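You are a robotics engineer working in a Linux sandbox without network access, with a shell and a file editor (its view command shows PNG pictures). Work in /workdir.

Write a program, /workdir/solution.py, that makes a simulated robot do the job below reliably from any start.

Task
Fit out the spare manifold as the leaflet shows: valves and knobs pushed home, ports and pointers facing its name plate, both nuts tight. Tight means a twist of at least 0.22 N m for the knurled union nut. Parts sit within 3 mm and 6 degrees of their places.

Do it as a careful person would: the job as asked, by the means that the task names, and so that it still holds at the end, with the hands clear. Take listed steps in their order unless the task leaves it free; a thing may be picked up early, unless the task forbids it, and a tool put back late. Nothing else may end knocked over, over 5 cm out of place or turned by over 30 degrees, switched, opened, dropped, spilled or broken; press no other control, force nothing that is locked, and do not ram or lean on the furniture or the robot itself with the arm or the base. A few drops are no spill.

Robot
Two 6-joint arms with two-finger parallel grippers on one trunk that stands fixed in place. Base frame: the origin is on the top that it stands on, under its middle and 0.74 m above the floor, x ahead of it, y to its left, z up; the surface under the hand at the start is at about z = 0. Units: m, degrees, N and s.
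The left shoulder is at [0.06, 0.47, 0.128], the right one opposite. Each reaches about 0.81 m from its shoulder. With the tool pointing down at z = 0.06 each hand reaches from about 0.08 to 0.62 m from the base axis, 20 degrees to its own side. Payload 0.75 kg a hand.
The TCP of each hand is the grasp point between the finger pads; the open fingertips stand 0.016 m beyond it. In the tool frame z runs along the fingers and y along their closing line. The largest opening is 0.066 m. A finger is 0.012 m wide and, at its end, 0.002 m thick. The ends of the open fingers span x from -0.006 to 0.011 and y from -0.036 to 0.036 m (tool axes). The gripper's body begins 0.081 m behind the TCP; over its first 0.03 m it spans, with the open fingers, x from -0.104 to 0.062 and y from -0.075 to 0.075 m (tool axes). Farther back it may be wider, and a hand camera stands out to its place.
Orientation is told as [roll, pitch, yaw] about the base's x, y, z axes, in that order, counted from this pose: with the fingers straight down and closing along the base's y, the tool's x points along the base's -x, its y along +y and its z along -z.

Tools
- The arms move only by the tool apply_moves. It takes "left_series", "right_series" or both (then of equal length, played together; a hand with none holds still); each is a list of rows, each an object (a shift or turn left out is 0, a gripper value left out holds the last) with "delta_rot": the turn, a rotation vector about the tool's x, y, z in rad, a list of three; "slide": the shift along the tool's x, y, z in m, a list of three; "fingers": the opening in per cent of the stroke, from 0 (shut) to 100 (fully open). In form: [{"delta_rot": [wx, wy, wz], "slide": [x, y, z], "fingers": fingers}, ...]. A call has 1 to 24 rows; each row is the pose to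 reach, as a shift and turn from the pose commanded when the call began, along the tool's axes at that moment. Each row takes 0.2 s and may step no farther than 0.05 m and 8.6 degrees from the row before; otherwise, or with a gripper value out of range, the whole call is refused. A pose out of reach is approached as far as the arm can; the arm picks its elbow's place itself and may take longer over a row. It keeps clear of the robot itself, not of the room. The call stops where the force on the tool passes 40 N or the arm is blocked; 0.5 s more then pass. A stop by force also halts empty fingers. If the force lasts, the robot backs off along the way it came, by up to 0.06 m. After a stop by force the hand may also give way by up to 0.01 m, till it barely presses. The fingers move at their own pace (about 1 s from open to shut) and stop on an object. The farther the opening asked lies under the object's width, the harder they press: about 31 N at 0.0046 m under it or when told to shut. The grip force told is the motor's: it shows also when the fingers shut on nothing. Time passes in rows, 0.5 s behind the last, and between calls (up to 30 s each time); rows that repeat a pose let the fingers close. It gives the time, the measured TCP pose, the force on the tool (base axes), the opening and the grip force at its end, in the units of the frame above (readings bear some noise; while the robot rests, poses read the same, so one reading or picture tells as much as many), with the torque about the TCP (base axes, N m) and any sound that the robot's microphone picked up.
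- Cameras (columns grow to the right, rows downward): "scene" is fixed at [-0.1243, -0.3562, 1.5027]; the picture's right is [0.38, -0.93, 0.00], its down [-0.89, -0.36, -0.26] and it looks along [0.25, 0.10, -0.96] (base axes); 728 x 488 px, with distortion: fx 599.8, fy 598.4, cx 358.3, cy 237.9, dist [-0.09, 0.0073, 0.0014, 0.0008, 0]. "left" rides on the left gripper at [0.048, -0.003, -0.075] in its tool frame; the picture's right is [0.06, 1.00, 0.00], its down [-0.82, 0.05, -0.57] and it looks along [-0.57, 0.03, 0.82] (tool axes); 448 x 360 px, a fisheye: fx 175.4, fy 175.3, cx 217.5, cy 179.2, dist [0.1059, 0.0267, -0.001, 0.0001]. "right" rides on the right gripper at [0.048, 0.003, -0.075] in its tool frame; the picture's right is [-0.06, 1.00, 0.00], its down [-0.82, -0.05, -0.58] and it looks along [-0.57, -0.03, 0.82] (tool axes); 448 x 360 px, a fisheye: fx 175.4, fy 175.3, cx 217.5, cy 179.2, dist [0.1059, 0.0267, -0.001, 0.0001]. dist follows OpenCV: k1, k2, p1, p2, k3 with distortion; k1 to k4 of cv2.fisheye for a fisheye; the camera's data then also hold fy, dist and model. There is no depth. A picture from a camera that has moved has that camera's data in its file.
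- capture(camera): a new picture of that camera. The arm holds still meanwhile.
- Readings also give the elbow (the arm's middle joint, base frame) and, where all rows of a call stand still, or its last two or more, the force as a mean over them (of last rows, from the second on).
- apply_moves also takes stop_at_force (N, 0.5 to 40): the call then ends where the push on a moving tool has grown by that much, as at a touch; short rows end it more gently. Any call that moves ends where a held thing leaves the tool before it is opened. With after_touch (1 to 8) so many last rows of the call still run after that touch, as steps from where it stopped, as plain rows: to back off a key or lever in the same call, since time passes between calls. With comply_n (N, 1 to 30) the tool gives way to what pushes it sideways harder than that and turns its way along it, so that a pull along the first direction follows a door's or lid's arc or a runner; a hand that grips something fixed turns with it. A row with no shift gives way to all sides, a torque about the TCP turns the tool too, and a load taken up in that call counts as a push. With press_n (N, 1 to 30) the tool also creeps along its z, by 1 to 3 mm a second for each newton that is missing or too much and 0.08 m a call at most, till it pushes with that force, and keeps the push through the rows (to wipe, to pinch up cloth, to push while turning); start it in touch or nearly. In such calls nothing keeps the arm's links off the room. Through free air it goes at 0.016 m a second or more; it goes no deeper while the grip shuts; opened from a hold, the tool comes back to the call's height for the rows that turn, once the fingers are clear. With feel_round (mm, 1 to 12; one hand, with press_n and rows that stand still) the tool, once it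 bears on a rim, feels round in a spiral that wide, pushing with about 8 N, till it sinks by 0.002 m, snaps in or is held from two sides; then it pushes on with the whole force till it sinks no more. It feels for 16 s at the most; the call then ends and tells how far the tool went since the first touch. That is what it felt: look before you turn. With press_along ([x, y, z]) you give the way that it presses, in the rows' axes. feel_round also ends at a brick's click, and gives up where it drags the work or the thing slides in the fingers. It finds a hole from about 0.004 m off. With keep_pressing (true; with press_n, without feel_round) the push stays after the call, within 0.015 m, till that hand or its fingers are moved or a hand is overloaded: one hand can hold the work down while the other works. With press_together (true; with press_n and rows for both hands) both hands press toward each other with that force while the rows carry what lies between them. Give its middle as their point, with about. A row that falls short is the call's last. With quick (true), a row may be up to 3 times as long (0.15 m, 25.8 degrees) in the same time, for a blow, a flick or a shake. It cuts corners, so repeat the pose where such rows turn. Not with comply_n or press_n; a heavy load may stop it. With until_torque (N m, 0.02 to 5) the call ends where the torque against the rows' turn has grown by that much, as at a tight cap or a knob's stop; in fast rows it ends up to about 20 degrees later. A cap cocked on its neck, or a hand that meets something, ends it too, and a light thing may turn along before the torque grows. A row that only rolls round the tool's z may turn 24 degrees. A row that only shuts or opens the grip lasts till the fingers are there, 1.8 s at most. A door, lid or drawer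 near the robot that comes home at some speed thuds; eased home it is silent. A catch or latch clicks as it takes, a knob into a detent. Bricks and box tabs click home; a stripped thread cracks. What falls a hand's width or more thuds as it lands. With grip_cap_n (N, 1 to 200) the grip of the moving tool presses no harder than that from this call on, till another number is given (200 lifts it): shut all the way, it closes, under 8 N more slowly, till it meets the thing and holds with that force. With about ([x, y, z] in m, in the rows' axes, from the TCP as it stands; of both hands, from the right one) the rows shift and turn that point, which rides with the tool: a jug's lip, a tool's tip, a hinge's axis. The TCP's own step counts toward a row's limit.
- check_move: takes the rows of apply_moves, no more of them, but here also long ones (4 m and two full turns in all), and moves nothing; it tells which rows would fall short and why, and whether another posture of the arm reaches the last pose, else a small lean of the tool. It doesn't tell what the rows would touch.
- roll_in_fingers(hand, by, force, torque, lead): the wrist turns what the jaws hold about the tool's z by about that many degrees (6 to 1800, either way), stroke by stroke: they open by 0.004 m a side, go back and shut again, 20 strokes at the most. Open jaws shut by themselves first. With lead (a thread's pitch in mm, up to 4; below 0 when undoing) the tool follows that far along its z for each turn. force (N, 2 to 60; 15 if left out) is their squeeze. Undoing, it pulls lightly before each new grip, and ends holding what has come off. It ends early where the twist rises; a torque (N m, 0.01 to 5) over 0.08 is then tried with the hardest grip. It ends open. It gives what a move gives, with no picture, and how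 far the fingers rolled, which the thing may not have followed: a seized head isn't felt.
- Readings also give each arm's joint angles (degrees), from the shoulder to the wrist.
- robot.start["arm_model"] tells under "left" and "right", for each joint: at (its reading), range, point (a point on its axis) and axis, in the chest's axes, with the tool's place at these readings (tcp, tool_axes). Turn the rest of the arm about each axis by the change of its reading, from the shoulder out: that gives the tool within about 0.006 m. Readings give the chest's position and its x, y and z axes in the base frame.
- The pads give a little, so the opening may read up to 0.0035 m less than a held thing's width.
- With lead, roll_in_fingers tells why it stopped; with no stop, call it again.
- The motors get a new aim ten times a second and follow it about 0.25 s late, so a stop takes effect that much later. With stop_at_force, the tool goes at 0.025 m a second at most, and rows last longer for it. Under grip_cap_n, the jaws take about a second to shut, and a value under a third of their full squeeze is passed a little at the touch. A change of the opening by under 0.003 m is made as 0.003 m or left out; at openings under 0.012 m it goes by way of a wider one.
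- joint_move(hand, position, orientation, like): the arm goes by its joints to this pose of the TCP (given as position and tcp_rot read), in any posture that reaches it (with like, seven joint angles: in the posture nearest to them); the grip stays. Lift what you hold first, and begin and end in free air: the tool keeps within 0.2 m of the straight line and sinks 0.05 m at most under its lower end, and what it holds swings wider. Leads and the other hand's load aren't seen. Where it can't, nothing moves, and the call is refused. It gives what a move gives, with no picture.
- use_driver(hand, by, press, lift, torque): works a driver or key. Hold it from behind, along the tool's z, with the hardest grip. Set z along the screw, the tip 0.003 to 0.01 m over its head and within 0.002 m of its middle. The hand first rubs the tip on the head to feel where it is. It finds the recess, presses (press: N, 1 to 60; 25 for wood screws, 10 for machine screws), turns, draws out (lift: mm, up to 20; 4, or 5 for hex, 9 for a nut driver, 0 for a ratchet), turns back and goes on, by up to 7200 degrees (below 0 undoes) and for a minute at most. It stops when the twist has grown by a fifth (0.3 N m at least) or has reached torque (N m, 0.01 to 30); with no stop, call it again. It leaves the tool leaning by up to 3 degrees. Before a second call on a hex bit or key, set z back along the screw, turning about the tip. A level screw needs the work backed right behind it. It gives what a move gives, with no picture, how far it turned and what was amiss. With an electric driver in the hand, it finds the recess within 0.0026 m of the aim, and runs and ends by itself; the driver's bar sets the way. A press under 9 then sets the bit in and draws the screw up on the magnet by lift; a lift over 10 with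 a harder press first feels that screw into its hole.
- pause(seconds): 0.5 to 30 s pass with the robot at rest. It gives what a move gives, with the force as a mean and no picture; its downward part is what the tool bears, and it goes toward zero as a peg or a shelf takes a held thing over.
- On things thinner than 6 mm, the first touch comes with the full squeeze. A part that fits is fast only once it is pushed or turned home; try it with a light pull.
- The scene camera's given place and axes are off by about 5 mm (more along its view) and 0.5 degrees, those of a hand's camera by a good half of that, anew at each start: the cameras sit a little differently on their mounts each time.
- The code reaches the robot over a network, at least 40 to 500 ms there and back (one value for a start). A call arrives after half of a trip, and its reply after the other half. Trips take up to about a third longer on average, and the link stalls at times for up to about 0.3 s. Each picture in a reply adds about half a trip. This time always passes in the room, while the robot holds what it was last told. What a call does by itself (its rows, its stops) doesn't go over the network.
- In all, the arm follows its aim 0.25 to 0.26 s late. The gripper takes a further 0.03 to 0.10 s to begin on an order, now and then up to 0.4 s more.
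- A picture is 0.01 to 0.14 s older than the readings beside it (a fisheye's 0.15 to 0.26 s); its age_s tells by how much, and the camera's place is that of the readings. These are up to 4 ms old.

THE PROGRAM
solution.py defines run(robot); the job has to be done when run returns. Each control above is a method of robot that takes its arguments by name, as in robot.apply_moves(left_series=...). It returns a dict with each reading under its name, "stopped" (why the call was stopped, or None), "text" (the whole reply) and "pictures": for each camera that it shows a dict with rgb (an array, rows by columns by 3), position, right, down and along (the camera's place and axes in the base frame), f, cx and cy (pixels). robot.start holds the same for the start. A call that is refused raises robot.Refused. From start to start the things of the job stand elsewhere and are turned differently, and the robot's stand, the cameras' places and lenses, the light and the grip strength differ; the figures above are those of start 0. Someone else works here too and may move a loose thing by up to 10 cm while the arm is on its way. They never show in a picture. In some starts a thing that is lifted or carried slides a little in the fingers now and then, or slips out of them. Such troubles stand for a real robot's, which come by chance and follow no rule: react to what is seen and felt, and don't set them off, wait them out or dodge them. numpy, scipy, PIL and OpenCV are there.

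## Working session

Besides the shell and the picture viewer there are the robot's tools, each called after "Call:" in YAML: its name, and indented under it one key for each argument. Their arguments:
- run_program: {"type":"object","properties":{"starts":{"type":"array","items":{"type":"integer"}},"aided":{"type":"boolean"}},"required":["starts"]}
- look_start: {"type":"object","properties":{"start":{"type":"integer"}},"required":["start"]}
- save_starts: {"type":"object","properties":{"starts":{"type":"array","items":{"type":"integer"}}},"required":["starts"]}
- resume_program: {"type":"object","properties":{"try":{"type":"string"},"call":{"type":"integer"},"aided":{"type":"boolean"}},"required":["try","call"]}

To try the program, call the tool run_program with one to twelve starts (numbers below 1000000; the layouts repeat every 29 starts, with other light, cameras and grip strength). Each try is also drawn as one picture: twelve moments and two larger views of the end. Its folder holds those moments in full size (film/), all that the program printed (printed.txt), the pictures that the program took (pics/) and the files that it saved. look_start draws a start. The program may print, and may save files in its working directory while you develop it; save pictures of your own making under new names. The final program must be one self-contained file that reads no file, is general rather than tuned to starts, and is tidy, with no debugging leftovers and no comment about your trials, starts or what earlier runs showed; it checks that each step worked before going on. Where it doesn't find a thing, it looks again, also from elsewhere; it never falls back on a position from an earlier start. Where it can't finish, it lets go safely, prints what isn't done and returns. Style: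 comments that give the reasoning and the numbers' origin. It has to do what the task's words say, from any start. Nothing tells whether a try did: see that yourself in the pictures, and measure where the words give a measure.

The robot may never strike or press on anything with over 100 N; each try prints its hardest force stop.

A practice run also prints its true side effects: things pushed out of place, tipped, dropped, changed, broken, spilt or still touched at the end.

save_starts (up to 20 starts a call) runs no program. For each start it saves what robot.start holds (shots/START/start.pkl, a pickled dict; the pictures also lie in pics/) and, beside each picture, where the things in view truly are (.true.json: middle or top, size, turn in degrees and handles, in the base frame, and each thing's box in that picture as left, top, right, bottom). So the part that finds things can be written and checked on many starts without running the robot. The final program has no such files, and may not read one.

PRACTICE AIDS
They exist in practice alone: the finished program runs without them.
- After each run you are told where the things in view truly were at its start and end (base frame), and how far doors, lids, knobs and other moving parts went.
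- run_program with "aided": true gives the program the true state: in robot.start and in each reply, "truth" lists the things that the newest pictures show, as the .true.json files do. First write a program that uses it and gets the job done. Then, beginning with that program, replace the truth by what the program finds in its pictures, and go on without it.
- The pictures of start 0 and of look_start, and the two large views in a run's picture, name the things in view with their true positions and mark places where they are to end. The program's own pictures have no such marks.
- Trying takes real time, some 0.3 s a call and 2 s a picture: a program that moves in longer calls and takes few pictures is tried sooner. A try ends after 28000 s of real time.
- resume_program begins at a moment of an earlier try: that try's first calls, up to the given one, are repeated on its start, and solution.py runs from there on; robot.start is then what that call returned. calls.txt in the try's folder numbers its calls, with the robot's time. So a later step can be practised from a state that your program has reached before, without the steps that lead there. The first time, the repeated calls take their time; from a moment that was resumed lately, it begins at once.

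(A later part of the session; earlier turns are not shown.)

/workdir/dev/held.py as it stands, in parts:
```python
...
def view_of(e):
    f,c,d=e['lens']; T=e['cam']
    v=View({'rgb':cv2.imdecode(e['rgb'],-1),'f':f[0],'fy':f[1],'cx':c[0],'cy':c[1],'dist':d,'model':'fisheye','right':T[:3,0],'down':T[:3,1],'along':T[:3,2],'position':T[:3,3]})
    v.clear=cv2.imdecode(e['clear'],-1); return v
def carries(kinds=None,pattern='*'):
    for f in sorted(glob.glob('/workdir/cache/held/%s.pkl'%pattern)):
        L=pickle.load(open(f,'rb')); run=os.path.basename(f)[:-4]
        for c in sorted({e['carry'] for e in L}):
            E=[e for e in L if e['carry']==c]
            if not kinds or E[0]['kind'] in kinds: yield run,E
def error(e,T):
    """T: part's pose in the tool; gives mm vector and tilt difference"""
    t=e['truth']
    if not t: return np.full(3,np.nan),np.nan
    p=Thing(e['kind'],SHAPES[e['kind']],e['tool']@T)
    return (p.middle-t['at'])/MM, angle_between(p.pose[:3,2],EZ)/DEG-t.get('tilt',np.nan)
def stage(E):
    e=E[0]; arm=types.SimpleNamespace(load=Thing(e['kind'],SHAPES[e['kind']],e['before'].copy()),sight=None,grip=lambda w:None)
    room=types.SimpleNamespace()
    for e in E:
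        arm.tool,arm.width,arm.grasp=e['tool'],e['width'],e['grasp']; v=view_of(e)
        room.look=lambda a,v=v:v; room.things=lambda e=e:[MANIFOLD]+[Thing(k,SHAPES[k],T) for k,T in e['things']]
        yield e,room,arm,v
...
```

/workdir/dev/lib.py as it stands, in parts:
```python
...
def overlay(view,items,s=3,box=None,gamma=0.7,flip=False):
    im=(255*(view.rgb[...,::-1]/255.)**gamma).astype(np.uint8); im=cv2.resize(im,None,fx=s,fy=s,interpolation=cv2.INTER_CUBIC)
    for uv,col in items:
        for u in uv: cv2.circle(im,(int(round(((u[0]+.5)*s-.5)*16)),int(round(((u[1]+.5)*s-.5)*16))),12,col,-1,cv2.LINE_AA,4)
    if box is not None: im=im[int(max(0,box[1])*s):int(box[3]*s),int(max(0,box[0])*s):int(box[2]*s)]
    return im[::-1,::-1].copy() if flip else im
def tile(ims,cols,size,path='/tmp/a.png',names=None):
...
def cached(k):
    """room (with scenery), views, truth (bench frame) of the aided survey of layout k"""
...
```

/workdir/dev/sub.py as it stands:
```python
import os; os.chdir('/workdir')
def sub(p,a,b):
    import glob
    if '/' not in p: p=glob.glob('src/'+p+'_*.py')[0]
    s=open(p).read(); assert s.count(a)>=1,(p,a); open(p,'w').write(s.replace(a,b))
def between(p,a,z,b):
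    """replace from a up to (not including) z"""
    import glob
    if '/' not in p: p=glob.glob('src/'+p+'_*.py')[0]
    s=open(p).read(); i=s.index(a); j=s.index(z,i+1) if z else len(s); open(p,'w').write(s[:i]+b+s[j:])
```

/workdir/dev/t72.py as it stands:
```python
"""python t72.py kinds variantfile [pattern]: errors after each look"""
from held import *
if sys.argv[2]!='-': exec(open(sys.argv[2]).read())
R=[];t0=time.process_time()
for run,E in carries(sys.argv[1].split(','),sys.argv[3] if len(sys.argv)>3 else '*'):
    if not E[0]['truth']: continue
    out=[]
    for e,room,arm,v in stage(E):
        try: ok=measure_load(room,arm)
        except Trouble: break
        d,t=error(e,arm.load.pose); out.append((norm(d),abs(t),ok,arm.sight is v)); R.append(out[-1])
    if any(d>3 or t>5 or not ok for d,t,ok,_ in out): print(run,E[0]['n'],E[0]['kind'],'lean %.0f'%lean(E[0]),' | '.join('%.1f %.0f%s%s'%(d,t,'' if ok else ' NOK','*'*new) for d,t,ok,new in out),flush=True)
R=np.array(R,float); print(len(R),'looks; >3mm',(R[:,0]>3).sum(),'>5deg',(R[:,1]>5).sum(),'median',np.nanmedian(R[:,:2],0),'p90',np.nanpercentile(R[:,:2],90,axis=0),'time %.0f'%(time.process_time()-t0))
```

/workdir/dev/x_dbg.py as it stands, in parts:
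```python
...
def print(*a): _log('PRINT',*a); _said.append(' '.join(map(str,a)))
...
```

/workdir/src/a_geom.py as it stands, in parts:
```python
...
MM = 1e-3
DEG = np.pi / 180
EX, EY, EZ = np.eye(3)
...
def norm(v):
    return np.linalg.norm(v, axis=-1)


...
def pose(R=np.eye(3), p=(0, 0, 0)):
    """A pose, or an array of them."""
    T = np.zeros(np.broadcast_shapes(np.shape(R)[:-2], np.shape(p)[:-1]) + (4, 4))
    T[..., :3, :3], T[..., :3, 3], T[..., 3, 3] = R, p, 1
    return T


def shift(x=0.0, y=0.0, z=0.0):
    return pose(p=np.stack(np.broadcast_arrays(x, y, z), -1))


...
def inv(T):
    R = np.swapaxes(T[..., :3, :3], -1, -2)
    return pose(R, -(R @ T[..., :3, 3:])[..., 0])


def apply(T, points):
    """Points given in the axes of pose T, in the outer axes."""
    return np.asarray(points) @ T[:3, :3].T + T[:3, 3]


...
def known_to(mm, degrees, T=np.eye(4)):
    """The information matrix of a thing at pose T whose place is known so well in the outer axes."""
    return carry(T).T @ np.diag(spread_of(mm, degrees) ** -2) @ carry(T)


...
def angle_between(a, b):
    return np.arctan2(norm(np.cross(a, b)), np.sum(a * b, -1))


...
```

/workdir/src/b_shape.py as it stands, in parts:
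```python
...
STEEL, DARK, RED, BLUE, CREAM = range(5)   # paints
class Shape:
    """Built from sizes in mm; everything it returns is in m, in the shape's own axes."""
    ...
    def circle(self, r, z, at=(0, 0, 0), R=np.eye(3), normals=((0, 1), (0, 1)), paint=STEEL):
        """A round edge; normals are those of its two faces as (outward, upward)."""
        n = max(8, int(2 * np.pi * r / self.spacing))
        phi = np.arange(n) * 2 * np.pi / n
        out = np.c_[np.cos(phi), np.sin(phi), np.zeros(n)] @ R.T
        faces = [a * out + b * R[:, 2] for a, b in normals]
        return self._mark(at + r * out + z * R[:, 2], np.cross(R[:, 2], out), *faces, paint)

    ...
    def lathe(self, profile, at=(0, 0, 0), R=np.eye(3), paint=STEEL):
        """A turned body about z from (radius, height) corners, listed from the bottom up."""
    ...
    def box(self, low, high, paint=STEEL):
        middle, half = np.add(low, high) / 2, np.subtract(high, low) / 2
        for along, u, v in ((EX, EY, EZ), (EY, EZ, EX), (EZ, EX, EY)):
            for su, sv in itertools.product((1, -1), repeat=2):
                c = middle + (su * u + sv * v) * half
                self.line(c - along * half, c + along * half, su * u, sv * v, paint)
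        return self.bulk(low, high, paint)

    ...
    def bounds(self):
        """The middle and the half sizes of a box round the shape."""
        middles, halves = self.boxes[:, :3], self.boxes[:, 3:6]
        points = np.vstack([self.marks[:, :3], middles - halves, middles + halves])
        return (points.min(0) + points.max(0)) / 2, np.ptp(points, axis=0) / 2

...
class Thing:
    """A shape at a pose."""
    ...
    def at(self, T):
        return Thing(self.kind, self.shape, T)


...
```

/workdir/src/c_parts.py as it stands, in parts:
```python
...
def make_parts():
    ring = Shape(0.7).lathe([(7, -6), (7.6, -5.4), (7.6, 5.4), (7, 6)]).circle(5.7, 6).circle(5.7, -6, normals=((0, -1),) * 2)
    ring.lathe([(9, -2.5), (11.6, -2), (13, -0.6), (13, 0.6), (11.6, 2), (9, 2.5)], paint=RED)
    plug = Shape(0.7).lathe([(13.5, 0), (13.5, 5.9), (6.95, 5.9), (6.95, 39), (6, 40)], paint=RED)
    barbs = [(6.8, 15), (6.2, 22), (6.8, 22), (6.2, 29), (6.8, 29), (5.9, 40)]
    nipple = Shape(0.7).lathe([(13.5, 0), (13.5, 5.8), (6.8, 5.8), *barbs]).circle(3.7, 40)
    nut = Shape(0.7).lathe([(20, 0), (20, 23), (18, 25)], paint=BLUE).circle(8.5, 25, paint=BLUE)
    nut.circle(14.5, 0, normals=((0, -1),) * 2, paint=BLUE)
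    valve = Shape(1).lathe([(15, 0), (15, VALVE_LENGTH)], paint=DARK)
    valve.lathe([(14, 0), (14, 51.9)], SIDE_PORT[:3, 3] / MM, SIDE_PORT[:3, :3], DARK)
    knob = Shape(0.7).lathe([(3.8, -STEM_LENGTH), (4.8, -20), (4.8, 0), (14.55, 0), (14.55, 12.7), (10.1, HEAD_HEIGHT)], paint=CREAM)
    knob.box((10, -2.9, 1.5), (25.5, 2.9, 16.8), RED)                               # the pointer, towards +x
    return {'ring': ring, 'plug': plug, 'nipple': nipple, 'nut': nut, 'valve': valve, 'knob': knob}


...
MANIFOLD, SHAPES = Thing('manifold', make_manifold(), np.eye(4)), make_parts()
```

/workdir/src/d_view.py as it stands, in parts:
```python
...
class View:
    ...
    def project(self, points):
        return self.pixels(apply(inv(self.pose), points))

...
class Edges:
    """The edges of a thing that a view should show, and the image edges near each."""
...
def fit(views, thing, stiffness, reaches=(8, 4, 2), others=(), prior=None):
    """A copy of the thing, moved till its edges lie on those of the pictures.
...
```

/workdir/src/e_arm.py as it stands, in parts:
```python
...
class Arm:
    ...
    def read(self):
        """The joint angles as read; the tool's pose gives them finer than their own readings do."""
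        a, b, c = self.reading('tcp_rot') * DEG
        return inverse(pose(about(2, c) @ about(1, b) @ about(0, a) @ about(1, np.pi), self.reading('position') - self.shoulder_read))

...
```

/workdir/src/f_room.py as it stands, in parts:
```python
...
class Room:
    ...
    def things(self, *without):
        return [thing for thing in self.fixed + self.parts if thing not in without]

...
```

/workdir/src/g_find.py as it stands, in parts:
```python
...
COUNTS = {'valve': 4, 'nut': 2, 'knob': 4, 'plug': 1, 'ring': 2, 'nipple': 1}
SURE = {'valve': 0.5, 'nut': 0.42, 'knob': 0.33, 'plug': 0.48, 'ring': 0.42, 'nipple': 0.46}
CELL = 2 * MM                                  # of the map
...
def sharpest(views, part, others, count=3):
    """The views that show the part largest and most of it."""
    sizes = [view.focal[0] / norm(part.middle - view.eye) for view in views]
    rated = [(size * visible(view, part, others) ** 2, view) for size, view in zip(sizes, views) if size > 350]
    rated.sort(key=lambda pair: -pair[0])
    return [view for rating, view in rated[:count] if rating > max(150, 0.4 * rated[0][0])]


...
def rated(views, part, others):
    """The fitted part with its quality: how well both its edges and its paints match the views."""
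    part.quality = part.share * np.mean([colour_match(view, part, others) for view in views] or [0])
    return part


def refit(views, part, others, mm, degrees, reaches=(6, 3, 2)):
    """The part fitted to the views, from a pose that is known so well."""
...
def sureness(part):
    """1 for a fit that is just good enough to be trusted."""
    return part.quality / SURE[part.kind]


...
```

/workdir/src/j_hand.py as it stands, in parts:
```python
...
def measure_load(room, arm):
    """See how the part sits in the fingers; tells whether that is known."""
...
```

View /tmp/a.png

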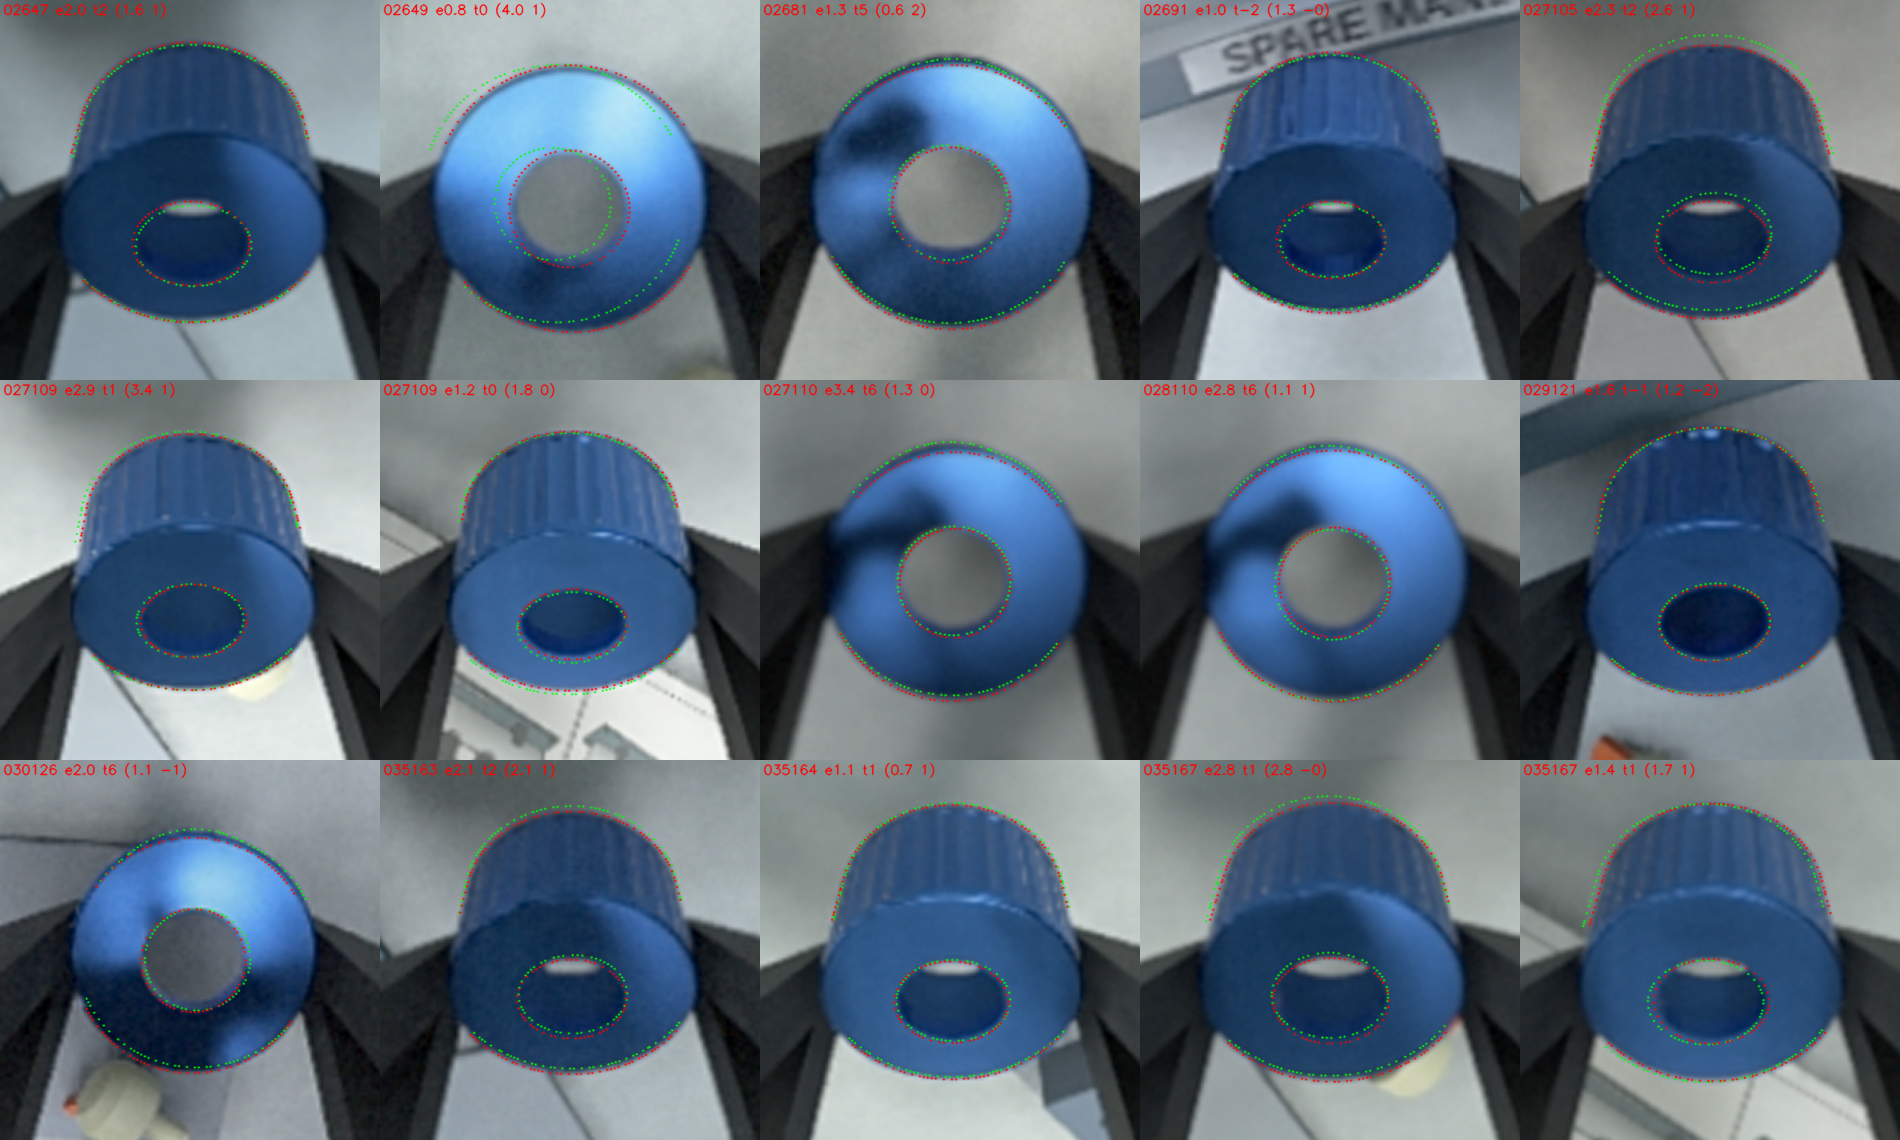

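```bash
cd /workdir/dev; cat > t77.py <<'EOF'
from held import *
D=[]
for run,E in carries(['nut']):
    e=E[0]
    if not e['truth'] or '035_start165' in run: continue
    d,t=error(e,e['before'])
    if norm(d)<2.5 and e['truth']['tilt']<3:
        z=(inv(e['tool']@e['before'])@e['cam'])[:3,3]-(0,0,.025); D.append((e,view_of(e),angle_between(z,EZ)/DEG))
print(len(D),np.histogram([d[2] for d in D],[0,20,35,50,180])[0])
def mk(r=20,zc=23,rt=18,rh=8.5,top=25,crease=None):
    s=Shape(0.7).lathe([(r, 0), (r, zc), (rt, top)], paint=BLUE).circle(rh, top, paint=BLUE)
    if crease: s.circle(crease,top,paint=BLUE)
    return s.circle(14.5, 0, normals=((0, -1),) * 2, paint=BLUE)
def ev(**k):
    sh=mk(**k); R=[]
    for e,v,l in D:
        g=Thing('nut',sh,e['tool']@e['before'])
        p=rated([v],fit([v],g,known_to((6,6,6),(10,10,10)),(6,3,2),[]),[]); p.shape=SHAPES['nut']; dd=(p.middle-e['truth']['at'])/MM@e['tool'][:3,:3]
        tl=np.cross(EZ,p.pose[:3,2])@e['tool'][:3,1]/DEG
        R.append((l,dd[0],dd[2],tl,p.share,sureness(p)))
    R=np.array(R); print(k,*['| %s sd %s sh %.2f'%(R[m,1:4].mean(0).round(1),R[m,1:4].std(0).round(1),R[m,4].mean()) for m in(R[:,0]<20,(R[:,0]>20)&(R[:,0]<35),R[:,0]>35)],flush=True)
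for k in eval(sys.argv[1]): ev(**k)
EOF
export OMP_NUM_THREADS=1; python t77.py "[{},dict(zc=24,rt=19),dict(zc=23.5,rt=18.5),dict(zc=24.3,rt=19.3),dict(rh=8.2),dict(rh=8),dict(r=19.8),dict(r=20.2),dict(zc=24,rt=19,crease=19.2),dict(zc=24,rt=19,rh=8.2),dict(zc=24,rt=19,rh=8.2,r=19.8)]"
```

```text
100 [ 7 63 13 17]
{} | [-1.7  0.8 -5.5] sd [1.5 1.4 3. ] sh 0.80 | [ 0.5 -1.7 -0.6] sd [0.5 0.9 0.3] sh 0.72 | [-0.  -0.6 -1.1] sd [0.6 0.7 0.8] sh 0.78
{'zc': 24, 'rt': 19} | [-1.7  1.5 -3.9] sd [1.4 1.3 2.3] sh 0.80 | [ 0.2 -0.4  0.3] sd [0.5 0.9 0.3] sh 0.76 | [-0.1  0.  -0.2] sd [0.6 0.4 0.5] sh 0.81
{'zc': 23.5, 'rt': 18.5} | [-1.7  1.1 -4.8] sd [1.5 1.3 2.7] sh 0.80 | [ 0.4 -1.  -0.2] sd [0.5 0.9 0.3] sh 0.74 | [-0.1 -0.2 -0.7] sd [0.6 0.6 0.7] sh 0.80
{'zc': 24.3, 'rt': 19.3} | [-1.7  1.7 -3.4] sd [1.3 1.2 2. ] sh 0.80 | [ 0.1 -0.1  0.5] sd [0.5 0.9 0.3] sh 0.77 | [-0.2  0.2  0. ] sd [0.6 0.4 0.5] sh 0.82
{'rh': 8.2} | [-0.2 -0.7 -3.2] sd [1.7 1.8 3.6] sh 0.79 | [ 0.7 -1.9 -1.4] sd [0.5 0.9 0.3] sh 0.76 | [ 0.  -0.6 -1.6] sd [0.7 0.8 1.1] sh 0.80
{'rh': 8} | [ 0.1 -1.  -3.7] sd [1.5 1.6 3.9] sh 0.77 | [ 0.9 -2.1 -1.9] sd [0.5 0.9 0.3] sh 0.75 | [ 0.  -0.6 -1.9] sd [0.7 0.8 1.2] sh 0.80
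{'r': 19.8} | [-1.2  0.1 -5.3] sd [1.5 1.4 3. ] sh 0.79 | [ 0.9 -2.4 -0.3] sd [0.5 0.9 0.3] sh 0.70 | [ 0.2 -1.  -0.8] sd [0.7 0.8 0.8] sh 0.77
{'r': 20.2} | [-2.1  1.5 -5.7] sd [1.5 1.4 3. ] sh 0.80 | [ 0.2 -1.  -0.7] sd [0.5 0.9 0.3] sh 0.73 | [-0.3 -0.1 -1.3] sd [0.6 0.7 0.9] sh 0.79
{'zc': 24, 'rt': 19, 'crease': 19.2} | [-0.7  0.5 -2. ] sd [1.4 1.5 3. ] sh 0.79 | [ 0.3 -0.6 -0.3] sd [0.5 0.9 0.4] sh 0.74 | [-0.2  0.1 -0.4] sd [0.6 0.5 0.9] sh 0.78
{'zc': 24, 'rt': 19, 'rh': 8.2} | [-0.4  0.2 -2.1] sd [1.6 1.8 3. ] sh 0.78 | [ 0.4 -0.7 -0.5] sd [0.5 1.  0.3] sh 0.76 | [-0.1 -0.  -0.7] sd [0.6 0.5 0.7] sh 0.81
{'zc': 24, 'rt': 19, 'rh': 8.2, 'r': 19.8} | [ 0.1 -0.7 -1.4] sd [1.2 1.3 2.9] sh 0.78 | [ 0.8 -1.4 -0.6] sd [0.5 0.9 0.4] sh 0.75 | [ 0.2 -0.4 -0.6] sd [0.6 0.6 1. ] sh 0.78
```

```bash
cd /workdir/dev; export OMP_NUM_THREADS=1; python t77.py "[dict(zc=24.2,rt=19.2,rh=8.3),dict(zc=24.2,rt=19.2,rh=8.2),dict(zc=24.4,rt=19.4,rh=8.2)]"
cat > t78.py <<'EOF'
from held import *
kind=sys.argv[1]; D=[]
for run,E in carries([kind]):
    for e in E[:1]:
        if not e['truth'] or '035_start165' in run: continue
        d,t=error(e,e['before'])
        if norm(d)<2.5 and abs(t)<4:
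            z=(inv(e['tool']@e['before'])@e['cam'])[:3,3]-SHAPES[kind].bounds[0]; D.append((e,view_of(e),angle_between(z,EZ)/DEG))
D=D[:150]; B={'ring':[0,25,45,180],'plug':[0,25,45,180],'knob':[0,60,110,180]}[kind]
print(len(D),np.histogram([d[2] for d in D],B)[0])
def ring(r=7.6,h=6,c=.6,rb=5.7,ro=13,t=2.5):
    s=Shape(0.7).lathe([(r-c, -h), (r, -h+c), (r, h-c), (r-c, h)]).circle(rb, h).circle(rb, -h, normals=((0, -1),) * 2)
    return s.lathe([(9, -t), (ro-1.4, -t+.5), (ro, -0.6), (ro, 0.6), (ro-1.4, t-.5), (9, t)], paint=RED)
def plug(rf=13.5,tf=5.9,r=6.95,c=1,top=40): return Shape(0.7).lathe([(rf, 0), (rf, tf), (r, tf), (r, top-c), (r-c*.95, top)], paint=RED)
def knob(rs=4.8,r=14.55,z=12.7,rt=10.1,top=17.9,L=21,px=25.5,py=2.9,p0=1.5,p1=16.8):
    s = Shape(0.7).lathe([(rs-1, -L), (rs, -L+1), (rs, 0), (r, 0), (r, z), (rt, top)], paint=CREAM)
    return s.box((10, -py, p0), (px, py, p1), RED)
def ev(**k):
    sh=globals()[kind](**k); R=[]
    for e,v,l in D:
        g=Thing(kind,sh,e['tool']@e['before'])
        p=rated([v],fit([v],g,known_to((6,6,6),(10,10,10)),(6,3,2),[]),[]); p.shape=SHAPES[kind]; dd=(p.middle-e['truth']['at'])/MM@e['tool'][:3,:3]
        tl=np.cross(g.pose[:3,2],p.pose[:3,2])@e['tool'][:3,1]/DEG
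        R.append((l,dd[0],dd[2],tl,p.share,sureness(p)))
    R=np.array(R); print(k,*['| %s sd %s sh %.2f'%(R[m,1:4].mean(0).round(1),R[m,1:4].std(0).round(1),R[m,4].mean()) for m in((R[:,0]>a)&(R[:,0]<b) for a,b in zip(B,B[1:])) if m.any()],flush=True)
for k in eval(sys.argv[2]): ev(**k)
EOF
(python t78.py ring "[{},dict(r=7.3),dict(r=7.9),dict(h=5.6),dict(h=6.4),dict(c=.3),dict(rb=5.4),dict(rb=6),dict(ro=12.7),dict(ro=13.3),dict(t=2.1),dict(t=2.9)]" > /tmp/o1.txt & python t78.py plug "[{},dict(rf=13.3),dict(rf=13.7),dict(tf=5.5),dict(tf=6.3),dict(r=6.75),dict(r=7.15),dict(c=.5),dict(c=1.5)]" > /tmp/o2.txt;  python t78.py knob "[{}]" >> /tmp/o2.txt; wait); cat /tmp/o1.txt /tmp/o2.txt
```

```text
100 [ 7 63 13 17]
{'zc': 24.2, 'rt': 19.2, 'rh': 8.3} | [-0.7  0.7 -2.1] sd [1.6 1.8 2.6] sh 0.78 | [ 0.3 -0.4 -0.1] sd [0.5 0.9 0.3] sh 0.77 | [-0.1  0.1 -0.3] sd [0.6 0.4 0.6] sh 0.82
{'zc': 24.2, 'rt': 19.2, 'rh': 8.2} | [-0.4  0.4 -1.7] sd [1.5 1.8 2.6] sh 0.78 | [ 0.3 -0.5 -0.3] sd [0.5 1.  0.3] sh 0.76 | [-0.1  0.1 -0.5] sd [0.6 0.4 0.6] sh 0.81
{'zc': 24.4, 'rt': 19.4, 'rh': 8.2} | [-0.7  0.8 -1.8] sd [1.5 1.8 2.1] sh 0.76 | [ 0.2 -0.2 -0.1] sd [0.5 1.  0.3] sh 0.76 | [-0.1  0.2 -0.3] sd [0.6 0.4 0.5] sh 0.82
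126 [ 16 104   6]
{} | [ 0.3 -0.4 -0.1] sd [0.6 0.7 1.1] sh 0.81 | [ 0.4 -0.7 -0. ] sd [0.8 1.2 1.6] sh 0.73 | [ 0.5 -0.7  1.2] sd [0.6 0.5 1.3] sh 0.73
{'r': 7.3} | [ 0.6 -1.   0.3] sd [0.6 0.6 1.4] sh 0.80 | [ 0.7 -1.4  0.7] sd [0.8 1.2 1.7] sh 0.72 | [ 1.  -1.6  1.6] sd [0.5 0.6 1.4] sh 0.73
{'r': 7.9} | [-0.   0.4 -0.4] sd [0.7 1.1 1.7] sh 0.76 | [ 0.1 -0.1 -1.1] sd [0.8 1.2 1.7] sh 0.72 | [0.1 0.2 1. ] sd [0.6 0.6 1.1] sh 0.72
{'h': 5.6} | [ 0.4 -0.8  0.5] sd [0.7 0.8 1.4] sh 0.80 | [ 0.8 -1.6  1.2] sd [0.8 1.2 1.5] sh 0.72 | [ 2.2 -4.3  2.2] sd [0.5 0.4 1.2] sh 0.74
{'h': 6.4} | [ 0.1 -0.  -0.7] sd [0.6 0.6 1.2] sh 0.81 | [ 0.1  0.  -1.3] sd [0.8 1.3 1.6] sh 0.73 | [-1.1  2.9  0.3] sd [0.6 0.7 1.1] sh 0.69
{'c': 0.3} | [ 0.2 -0.2 -0.3] sd [0.6 0.6 1.1] sh 0.81 | [ 0.3 -0.5 -0.5] sd [0.8 1.2 1.4] sh 0.73 | [0.1 0.  1. ] sd [0.6 0.5 1.2] sh 0.73
{'rb': 5.4} | [ 0.4 -0.6 -0.2] sd [0.6 0.6 1.5] sh 0.77 | [ 0.5 -0.9 -0.3] sd [0.8 1.2 1.7] sh 0.71 | [ 0.4 -0.4  0.9] sd [0.5 0.5 1.3] sh 0.72
{'rb': 6} | [ 0.1  0.  -0. ] sd [0.7 0.8 1.2] sh 0.80 | [ 0.3 -0.4 -0.1] sd [0.8 1.4 2.2] sh 0.72 | [ 0.7 -1.1  1.6] sd [0.7 0.7 1.1] sh 0.72
{'ro': 12.7} | [ 0.9 -1.5 -0.5] sd [0.7 1.  1.7] sh 0.79 | [ 1.1 -1.9 -0.9] sd [0.8 1.3 2. ] sh 0.72 | [ 0.7 -1.   0.9] sd [0.5 0.5 1.2] sh 0.72
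{'ro': 13.3} | [-0.4  0.9  0.3] sd [0.6 0.6 1.5] sh 0.80 | [-0.2  0.4  0.7] sd [0.8 1.1 1.5] sh 0.72 | [ 0.5 -0.6  1.7] sd [0.6 0.5 1.2] sh 0.73
{'t': 2.1} | [ 0.3 -0.4 -0.2] sd [0.6 0.7 1.1] sh 0.81 | [ 0.6 -1.  -0.4] sd [0.8 1.2 1.5] sh 0.73 | [-0.2  1.2 -3.1] sd [1.4 2.8 4.9] sh 0.55
{'t': 2.9} | [ 0.3 -0.4 -0.1] sd [0.6 0.6 1.1] sh 0.81 | [ 0.5 -0.8 -0.1] sd [0.8 1.2 1.3] sh 0.73 | [ 0.3 -0.3  2.6] sd [0.5 0.5 1.4] sh 0.73
69 [ 2 33 34]
{} | [ 1.  -1.7 -1.4] sd [0.3 0.4 0.6] sh 0.75 | [ 0.3 -0.2 -1.2] sd [0.6 1.  1.6] sh 0.64 | [-0.3  0.5  0.8] sd [0.6 0.8 0.9] sh 0.68
{'rf': 13.3} | [ 1.6 -2.6 -1.7] sd [0.1 0.8 0.4] sh 0.75 | [ 1.  -1.5 -2. ] sd [0.7 1.  1.5] sh 0.64 | [-0.  -0.3  0.6] sd [0.7 0.7 0.8] sh 0.68
{'rf': 13.7} | [ 0.3 -0.3 -0.8] sd [0.4 0.4 0.5] sh 0.76 | [-0.5  1.1 -0.3] sd [0.7 0.9 1.8] sh 0.64 | [-0.7  1.4  1. ] sd [0.7 1.1 1.1] sh 0.68
{'tf': 5.5} | [ 1.  -1.7 -1.4] sd [0.2 0.7 0.4] sh 0.76 | [ 0.3 -0.3 -1.4] sd [0.7 1.  1.7] sh 0.64 | [-0.4  0.2  0.5] sd [0.6 0.7 0.9] sh 0.66
{'tf': 6.3} | [ 1.  -1.6 -1.4] sd [0.4 0.3 0.7] sh 0.74 | [ 0.3 -0.1 -1.1] sd [0.6 1.  1.7] sh 0.63 | [-0.3  1.1  0.7] sd [0.7 1.1 1.3] sh 0.67
{'r': 6.75} | [ 0.9 -1.3 -1.1] sd [0.4 0.2 0.4] sh 0.74 | [ 0.1 -0.1 -0.6] sd [0.6 0.9 1.6] sh 0.63 | [-0.3  0.2  0.9] sd [0.7 0.8 0.9] sh 0.68
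{'r': 7.15} | [ 1.3 -1.8 -2. ] sd [0.2 0.6 0.4] sh 0.75 | [ 0.4 -0.3 -1.8] sd [0.6 1.  1.7] sh 0.63 | [-0.4  0.5  0.8] sd [0.7 0.7 0.8] sh 0.67
{'c': 0.5} | [ 1.1 -1.6 -1.9] sd [0.3 0.5 0.6] sh 0.76 | [ 0.4 -0.1 -1.9] sd [0.6 1.  1.5] sh 0.64 | [-0.3  0.6  0.8] sd [0.7 0.8 0.8] sh 0.68
{'c': 1.5} | [ 1.  -1.8 -1.2] sd [0.2 0.6 0.4] sh 0.75 | [ 0.1 -0.3 -0.6] sd [0.6 0.9 1.7] sh 0.63 | [-0.3  0.2  1. ] sd [0.7 0.7 0.9] sh 0.68
150 [18 79 53]
{} | [-0.2  0.3 -0.2] sd [0.5 0.6 0.8] sh 0.72 | [-0.2  0.3  0. ] sd [0.8 1.2 1.2] sh 0.68 | [-0.1  0.  -0.4] sd [0.7 1.  1.3] sh 0.69
```

```bash
cd /workdir/dev; export OMP_NUM_THREADS=1; cat both.sh; cat t3.py; cat > /tmp/e.py <<'EOF'
from sub import *
sub('c','''    barbs = [(6.8, 15), (6.2, 22), (6.8, 22), (6.2, 29), (6.8, 29), (5.9, 40)]
    nipple = Shape(0.7).lathe([(13.5, 0), (13.5, 5.8), (6.8, 5.8), *barbs]).circle(3.7, 40)
    nut = Shape(0.7).lathe([(20, 0), (20, 23), (18, 25)], paint=BLUE).circle(8.5, 25, paint=BLUE)
''','''    nipple = Shape(0.7).lathe([(13.4, 0), (13.4, 5.9), (6.8, 5.9), (6.8, 29), (5.5, 40)]).circle(3.9, 40)     # its barbs don't show
    nut = Shape(0.7).lathe([(20, 0), (20, 24.3), (19.3, 25)], paint=BLUE).circle(8.2, 25, paint=BLUE)
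''')
EOF
cp -r ../src ../old/src_v2a; sh both.sh t3.py > /tmp/inv_old.txt 2>&1; python -c "import sys; sys.path.insert(0,'.'); exec(open('/tmp/e.py').read())"; tail -40 /tmp/inv_old.txt
```

```text
#!/bin/bash
# both.sh script: runs it on the even and odd layouts in parallel
export OMP_NUM_THREADS=1; cd /workdir/dev
python $1 /tmp/p1 $(seq 0 2 28) > /tmp/o1 2>&1 &  python $1 /tmp/p2 $(seq 1 2 27) > /tmp/o2 2>&1; wait; sort -n /tmp/o1 /tmp/o2
python - <<'E'
from lib import *
if os.path.exists('/tmp/p1'):
    a=[pickle.load(open(f,'rb')) for f in ('/tmp/p1','/tmp/p2')]; ims=a[0][0]+a[1][0]; names=a[0][1]+a[1][1]
    if ims: tile(ims[:48],8,(190,190),names=names)
    os.remove('/tmp/p1')
E
"""inventory on the cached surveys; refreshes the parts cache"""
import lib
from lib import *
for k in map(int,sys.argv[2:]):
    room,V,tr=cached(k); t=time.process_time(); n=[]
    lib.close_views=lambda room,p,d,c:n.append(1) or V
    search(room,V); pickle.dump([(p.kind,p.pose) for p in room.parts],open('/workdir/cache/parts%d.pkl'%k,'wb')); line=''
    for p in room.parts:
        c=min((t for t in tr if NAMES.get(t['name'])==p.kind),key=lambda t:norm(t['at']-p.middle)); e=(p.middle-c['at'])*1e3; dt=angle_between(p.pose[:3,2],EZ)/DEG-c['tilt']
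        if norm(e)>3.5 or abs(dt)>6 and not(p.kind=='ring' and c['tilt']>170): line+=' %s[%.0f %.0f %.0f tilt %.0f/%.0f s%.2f]'%(p.kind,*e,dt+c['tilt'],c['tilt'],sureness(p))
    print(k,'close',len(n),missing(room) or '',line,'%.0fs'%(time.process_time()-t),flush=True)
0 close 0   nut[2 1 -1 tilt 4/11 s1.48] 11s
1 close 0   11s
2 close 0   11s
3 close 0   11s
4 close 0   nut[-1 1 -5 tilt 5/15 s1.11] 12s
5 close 0   nut[2 -0 -2 tilt 2/12 s1.43] 11s
6 close 0   14s
7 close 0   11s
8 close 0   16s
9 close 5 ['nipple']  nut[1 1 -0 tilt 5/12 s1.43] 51s
10 close 0   11s
11 close 1   24s
12 close 0   ring[0 0 0 tilt 1/8 s1.61] 10s
13 close 1   16s
14 close 0   10s
15 close 0   11s
16 close 2   38s
17 close 0   10s
18 close 0   14s
19 close 1   knob[1 -3 -1 tilt 90/90 s1.24] ring[-0 1 -2 tilt 10/0 s1.07] 15s
20 close 0   10s
21 close 0   10s
22 close 0   15s
23 close 0   13s
24 close 0   10s
25 close 0   12s
26 close 0   10s
27 close 1   30s
28 close 0   10s
```

```bash
cd /workdir/dev; export OMP_NUM_THREADS=1; grep -n "nipple = " ../src/c_parts.py; sh both.sh t3.py 2>&1 | tail -40; (python t72.py nut - > /tmp/o1.txt &  python t72.py valve - > /tmp/o2.txt; wait); grep -v 035_start165 /tmp/o1.txt; echo; cat /tmp/o2.txt
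```

```text
29:    nipple = Shape(0.7).lathe([(13.4, 0), (13.4, 5.9), (6.8, 5.9), (6.8, 29), (5.5, 40)]).circle(3.9, 40)     # its barbs don't show
0 close 0   10s
1 close 0   11s
2 close 0   10s
3 close 0   10s
4 close 0   nut[-1 1 -5 tilt 5/15 s1.10] 12s
5 close 0   nut[2 -0 -3 tilt 2/12 s1.43] 11s
6 close 0   11s
7 close 0   10s
8 close 0   15s
9 close 2   nut[1 0 -2 tilt 4/12 s1.45] nipple[334 -242 1 tilt 59/16 s0.91] 42s
10 close 0   10s
11 close 1   nipple[118 381 1 tilt 101/0 s1.06] 23s
12 close 0   ring[0 0 0 tilt 1/8 s1.61] 10s
13 close 1   15s
14 close 0   10s
15 close 0   10s
16 close 2   32s
17 close 0   10s
18 close 0   14s
19 close 1   knob[1 -3 -1 tilt 90/90 s1.24] ring[-0 1 -2 tilt 10/0 s1.07] 14s
20 close 0   10s
21 close 0   11s
22 close 0   15s
23 close 0   14s
24 close 0   10s
25 close 0   12s
26 close 0   10s
27 close 1   28s
28 close 0   10s
035_start168 221 nut lean 15 3.5 2* | 2.3 3 | 3.1 2
039_start342 166 nut lean 15 1.3 1* | 3.3 3* | 3.4 2
530 looks; >3mm 16 >5deg 112 median [0.95 0.59] p90 [  1.98 174.72] time 45

026_start57 434 valve lean 60 3.2 0* | 7.0 10* | 6.8 10
026_start81 490 valve lean 60 4.1 0* | 2.3 1 | 2.7 1
027_start110 493 valve lean 60 3.1 1* | 1.4 0 | 1.8 1
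030_start128 356 valve lean 75 1.3 2* | 28.5 73 NOK | 28.7 73 NOK
030_start128 483 valve lean 75 4.3 1* | 0.7 0 | 0.5 1
035_start160 443 valve lean 45 2.2 11* | 1.6 12 | 1.1 9*
035_start164 431 valve lean 75 1.2 0* | 4.2 4* | 3.6 6 | 3.8 6 | 3.7 6 | 3.9 6 | 3.3 6 | 3.1 6 | 4.1 6 | 3.7 6 | 4.0 6 | 3.7 5 | 3.7 6 | 3.1 5 | 3.2 6
035_start166 392 valve lean 90 0.7 0* | 3.4 3* | 0.8 2*
035_start168 668 valve lean 60 3.8 0* | 3.6 0* | 3.6 0 | 2.8 0* | 2.2 1
036_start310 621 valve lean 60 1.4 0* | 45.4 133 NOK | 43.4 124 NOK | 42.8 124 NOK | 42.7 6 NOK
039_start342 515 valve lean 60 2.9 0* | 1.7 1 | 3.1 0*
039_start343 369 valve lean 60 0.9 1* | 3.8 1* | 3.9 3 | 5.3 5 | 5.0 5
611 looks; >3mm 35 >5deg 24 median [0.93 0.55] p90 [1.98 1.83] time 62
```

```bash
cd /workdir/dev; export OMP_NUM_THREADS=1; cat ../src/h_survey.py; cat > t79.py <<'EOF'
"""sureness of the true nipple in the survey, old and new model"""
from lib import *
barbs = [(6.8, 15), (6.2, 22), (6.8, 22), (6.2, 29), (6.8, 29), (5.9, 40)]
old=Shape(0.7).lathe([(13.5, 0), (13.5, 5.8), (6.8, 5.8), *barbs]).circle(3.7, 40); new=SHAPES['nipple']; R=[]
for k in range(29):
    room,V,tr=cached(k); t=[t for t in tr if t['name']=='hose nipple'][0]; r=[]
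    for sh in (old,new):
        p=Thing('nipple',sh,shift(*t['at']-(0,0,.02))); o=room.things(); vs=sharpest(V,p,o); f=refit(vs,p,o,(3,3,1),(2,2,5)); r.append(sureness(f))
    R.append(r); print(k,t['tilt'],np.array(r))
print(np.mean(R,0))
EOF
python t79.py | tr '\n' ';'
```

```text
# ---------------------------------------------------------------------------------------------
# The survey: where the manifold stands, how far the arms' readings are off, and what lies around.
# ---------------------------------------------------------------------------------------------

def find_manifold(view):
    """The manifold in the scene camera's picture; it is searched across all that both hands can reach."""
    fitted = []
    for x, y in itertools.product((0.24, 0.32), np.arange(-0.3, 0.3, 0.06)):
        guess = MANIFOLD.at(shift(x, y))
        if view.shows(view.project(guess.middle)):
            guess = sweep([view], guess, guess.pose, spread_of((28, 24, 12), (0.3, 0.3, 4)), count=1000)[0]
            fitted.append(fit([view], guess, known_to((30, 30, 8), (0.4, 0.4, 5)), (4, 2, 2)))
    return best_of(fitted)


def find_bench(room):
    """Park the arms, find the manifold and set up the bench frame; gives the scene camera's view."""
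    for arm in room.arms:
        arm.jump_to(PARKED)
    for _ in range(3):
        room.link.call('pause', seconds=0.5)
        view = View(room.link.picture('scene'))
        view.arms = [arm.body(with_hand=True) for arm in room.arms]
        seen = find_manifold(view)
        if seen.share > 0.45:
            break
    else:
        raise Trouble('the manifold was not found')
    base = inv(shift(*seen.pose[:2, 3]) @ yaw(heading(seen.pose[:3, 0])))
    for arm in room.arms:
        arm.base = base
    view.pose = inv(seen.pose) @ view.pose
    view.arms = [arm.body(with_hand=True) for arm in room.arms]
    mast = Thing('mast', Shape(20).lathe([(50, 0), (50, 45), (36, 70), (36, 900)]), base)
    room.fixed = [MANIFOLD, mast] + [arm.foot() for arm in room.arms]
    return view


def calibration_views(room, arm):
    """Look at the manifold's nearer half from five sides."""
    views = []
    for y, slant in ((0.1, 0), (0.14, 30), (0.05, 30), (0.12, 40), (0.08, 20)):
        view = room.look_at(np.array([0, arm.side * y, 0.09]), 0.22, [arm], views, slant * DEG)
        views += [view] if view else []
    return views


def bench_views(room, arm, distance, xs, ys, slant=0.0):
    """Look down on this arm's side of the bench, patch by patch in a zigzag."""
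    views = []
    for column, y in enumerate(np.array(ys) * arm.side):
        for x in xs[::(-1) ** column]:
            point = np.array([x, y, 0])
            ways = [norm(point - a.shoulder[:3, 3]) for a in (arm, room.other(arm))]
            tall = [thing for thing in room.fixed if thing.kind in ('mast', 'arm', 'leaflet')]
            if (y or ways[0] <= ways[1]) and gaps(point + 0.015 * EZ, tall) > 0:
                views.append(room.look_at(point, distance, [arm], slant=slant))
    return [view for view in views if view]


def survey(room):
    views = [find_bench(room)]
    # Nothing on the bench reaches up to the hands if they keep out of this, even 30 mm off their readings.
    unexplored = Shape().bulk((-400, -900, 0), (600, 1200, 160)).bulk((280, -900, 0), (600, 1200, 300))
    room.fixed.append(Thing('unexplored', unexplored, np.eye(4)))
    for arm in room.arms:
        own = calibration_views(room, arm) + bench_views(room, arm, 0.3, (-0.19, 0, 0.17), (0, 0.22, 0.44))
        for view in own:
            arm.place_camera(view)
        views += own
    room.fixed.pop()
    return views


def find_scenery(room, views):
    """Boards, leaflets and the like, each fitted to the four views that show most of it.
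    Their long edges fit at many places, so each patch of 30 by 20 mm is searched by itself."""
    for thing, (x, y, degrees) in make_scenery():
        shown = sorted(views, key=lambda view: -len(Edges(view, thing, room.fixed, gap=7.0).points))[:4]
        fitted = []
        for patch in itertools.product(np.arange(-x, x + 1, 30) * MM, np.arange(-y, y + 1, 20) * MM):
            guess = thing.at(shift(*patch) @ thing.pose)
            guess = sweep(shown, guess, shift(*guess.middle), spread_of((13, 8, 0.5), (0.1, 0.1, degrees)), room.fixed, 2000)[0]
            fitted.append(fit(shown, guess, loosely(guess, (8, 8, 1.5), (0.3, 0.3, 3)), (5, 3, 2), room.fixed))
        if best_of(fitted).share > 0.4:
            room.fixed.append(best_of(fitted))


def missing(room, kinds=COUNTS):
    """Those of the kinds of which not all parts are known."""
    known = [part.kind for part in room.parts + [arm.load for arm in room.arms if arm.load]]
    return [kind for kind in kinds if known.count(kind) < COUNTS[kind]]


def close_views(room, point, distance, count):
    views = []
    for slant in (10, 30, 30)[:count]:
        view = room.look_at(point, distance, unlike=views, slant=slant * DEG)
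        views += [view] if view else []
    return views


def search(room, views, low=(-0.32, -0.6), high=(0.38, 0.62)):
    """Find the missing parts in that area of these views; a doubtful place is looked at more closely."""
    for part in room.parts[:]:                 # what has moved one part may have moved others
        if has_gone(views, part, room.things(part)):
            room.forget(part)
    maps = {}

    def accept(part, least):
        if sureness(part) > least and missing(room, [part.kind]) and possible(part, room.things()):
            room.parts.append(part)
            room.lost = [lost for lost in room.lost if missing(room, [lost.kind])
                         and (lost.kind != part.kind or norm(lost.middle - part.middle) > 0.02)]
            for bench in maps.values():
                bench.erase(part)
            return True
        return False

    for kinds in (['valve'], ['nut'], ['knob'], ['plug', 'ring'], ['nipple']):
        again = [recognise(views, [], room.things(), lost) for lost in room.lost if lost.kind in kinds]
        doubtful = [(part, []) for part in again if not accept(part, 1)]
        for n, level in enumerate(LEVELS):
            if not missing(room, kinds):
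                break
            if level not in maps:
                maps[level] = BenchMap(views, low, high, level, room.things())
            for guesses in maps[level].guesses(missing(room, kinds)):
                part = recognise(views, guesses, room.things())
                if not accept(part, 1):
                    doubtful.append((part, guesses))
                if not missing(room, kinds) or len(doubtful) >= 5 * (n + 1):
                    break
        for part, guesses in sorted(doubtful, key=lambda pair: -sureness(pair[0]))[:4]:
            if missing(room, kinds) and sureness(part) > 0.4 and possible(part, room.things()):
                close = close_views(room, part.middle, 0.19, 2)
                accept(recognise(close, guesses, room.things(), part), 0.85)


def search_near(room, point):
    """Look for missing parts round this place; one that someone has moved is within 0.1 m."""
    height = 0.15 * (abs(point[0]) < 0.05 and abs(point[1]) < 0.2)       # the bench under the manifold can't be aimed at
    views = close_views(room, np.r_[point[:2], height], 0.25 - 0.8 * height, 3)
    search(room, views, point[:2] - 0.17, point[:2] + 0.17)


def search_again(room):
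    """Go over the whole bench anew, each time from other places and at another slant."""
    dx, dy, slant = ((0, 0.1, 0), (0.06, 0, 12), (-0.03, 0.05, 24), (0.03, 0.14, 18), (0, 0, 36))[room.searches]
    room.searches += 1
    xs, ys = np.array([-0.24, -0.09, 0.09, 0.24]) + dx, np.array([0, 0.18, 0.36]) + dy
    arms = sorted(room.arms, key=lambda arm: arm is not room.working)
    search(room, [view for arm in arms for view in bench_views(room, arm, 0.25, xs, ys, slant * DEG)])
0 101 [0.52 0.46];1 0 [1.18 1.31];2 0 [1.32 1.43];3 0 [1.25 1.38];4 0 [1.07 1.17];5 0 [1.12 1.23];6 0 [1.08 1.18];7 0 [1.27 1.45];8 0 [1.31 1.46];9 16 [0.76 0.87];10 0 [1.31 1.41];11 0 [1.34 1.48];12 0 [1.34 1.45];13 0 [1.25 1.33];14 0 [1.37 1.48];15 102 [0.58 0.58];16 0 [1.14 1.24];17 0 [1.45 1.51];18 19 [0.78 0.99];19 0 [1.47 1.49];20 0 [1.18 1.35];21 0 [1.31 1.48];22 0 [1.49 1.56];23 0 [1.07 1.2 ];24 0 [1.31 1.51];25 0 [1.29 1.44];26 0 [1.15 1.33];27 0 [1.22 1.34];28 0 [1.39 1.46];[1.18 1.3 ];
```

```bash
cd /workdir/dev; export OMP_NUM_THREADS=1; sed -i "s/'nipple': 0.46}/'nipple': 0.51}/" ../src/g_find.py; cat > t80.py <<'EOF'
from held import *
ims=[];names=[]
for spec in sys.argv[1:]:
  r,n=spec.split(':')
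  for run,E in carries(None,r):
    if E[0]['n']!=int(n): continue
    for i,(e,room,arm,v) in enumerate(stage(E[:4])):
        b=arm.load.pose.copy(); measure_load(room,arm); k=e['kind']
        p=Thing(k,SHAPES[k],e['tool']@arm.load.pose); ed=Edges(v,p); g=Edges(v,p.at(e['tool']@b))
        c=v.project(p.middle); ims.append(overlay(v,[(g.uv,(0,255,0)),(ed.uv,(0,0,255))],s=4,box=(c[0]-85,c[1]-75,c[0]+85,c[1]+75))); d,t=error(e,arm.load.pose); d0,t0=error(e,b); names.append('%s e%.1f t%.0f (%.1f %.0f) w%.1f'%(run[:3]+run[9:],norm(d),t,norm(d0),t0,e['width']/MM))
        print(run,i,'true in tool',apply(inv(e['tool']),e['truth']['at'])/MM,'est',Thing(k,SHAPES[k],arm.load.pose).middle/MM,'w %.1f'%(e['width']/MM))
    while len(ims)%4: ims.append(np.zeros((0,0,3),np.uint8)); names.append('')
tile(ims,4,(450,390),names=names)
EOF
python t80.py 035_start168:732 038_start309:442 026_start57:434 035_start164:431
```

```text
035_start168 0 true in tool [12.43  6.45 18.57] est [12.68  4.63 16.8 ] w 27.3
035_start168 1 true in tool [12.11  5.46 17.85] est [12.34  5.77 20.8 ] w 27.3
035_start168 2 true in tool [12.67  5.38 16.74] est [13.08  5.43 19.9 ] w 27.3
035_start168 3 true in tool [12.62  5.23 17.46] est [14.59  6.06 17.03] w 27.3
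038_start309 0 true in tool [11.71  3.92 17.87] est [11.48  5.18 17.83] w 27.3
038_start309 1 true in tool [11.64  5.23 17.48] est [11.48  5.18 17.83] w 27.3
038_start309 2 true in tool [11.66  5.1  16.72] est [13.03  4.66 21.16] w 27.3
038_start309 3 true in tool [11.23  4.74 17.09] est [10.5   4.52 24.49] w 27.3
026_start57 0 true in tool [-19.06  20.75  -1.75] est [-19.83  18.13  -0.05] w 24.1
026_start57 1 true in tool [-19.06  17.98  -1.  ] est [-12.17  18.09  -2.12] w 24.8
026_start57 2 true in tool [-18.82  17.73  -0.61] est [-12.17  18.09  -2.12] w 28.1
035_start164 0 true in tool [-21.27  17.34  -4.16] est [-20.14  17.83  -3.93] w 23.8
035_start164 1 true in tool [-19.5   17.73  -5.06] est [-19.2   17.26  -0.92] w 26.6
035_start164 2 true in tool [-20.01  17.77  -4.38] est [-19.2   17.26  -0.92] w 28.4
035_start164 3 true in tool [-19.53  18.36  -4.57] est [-19.2   17.26  -0.92] w 28.4
```

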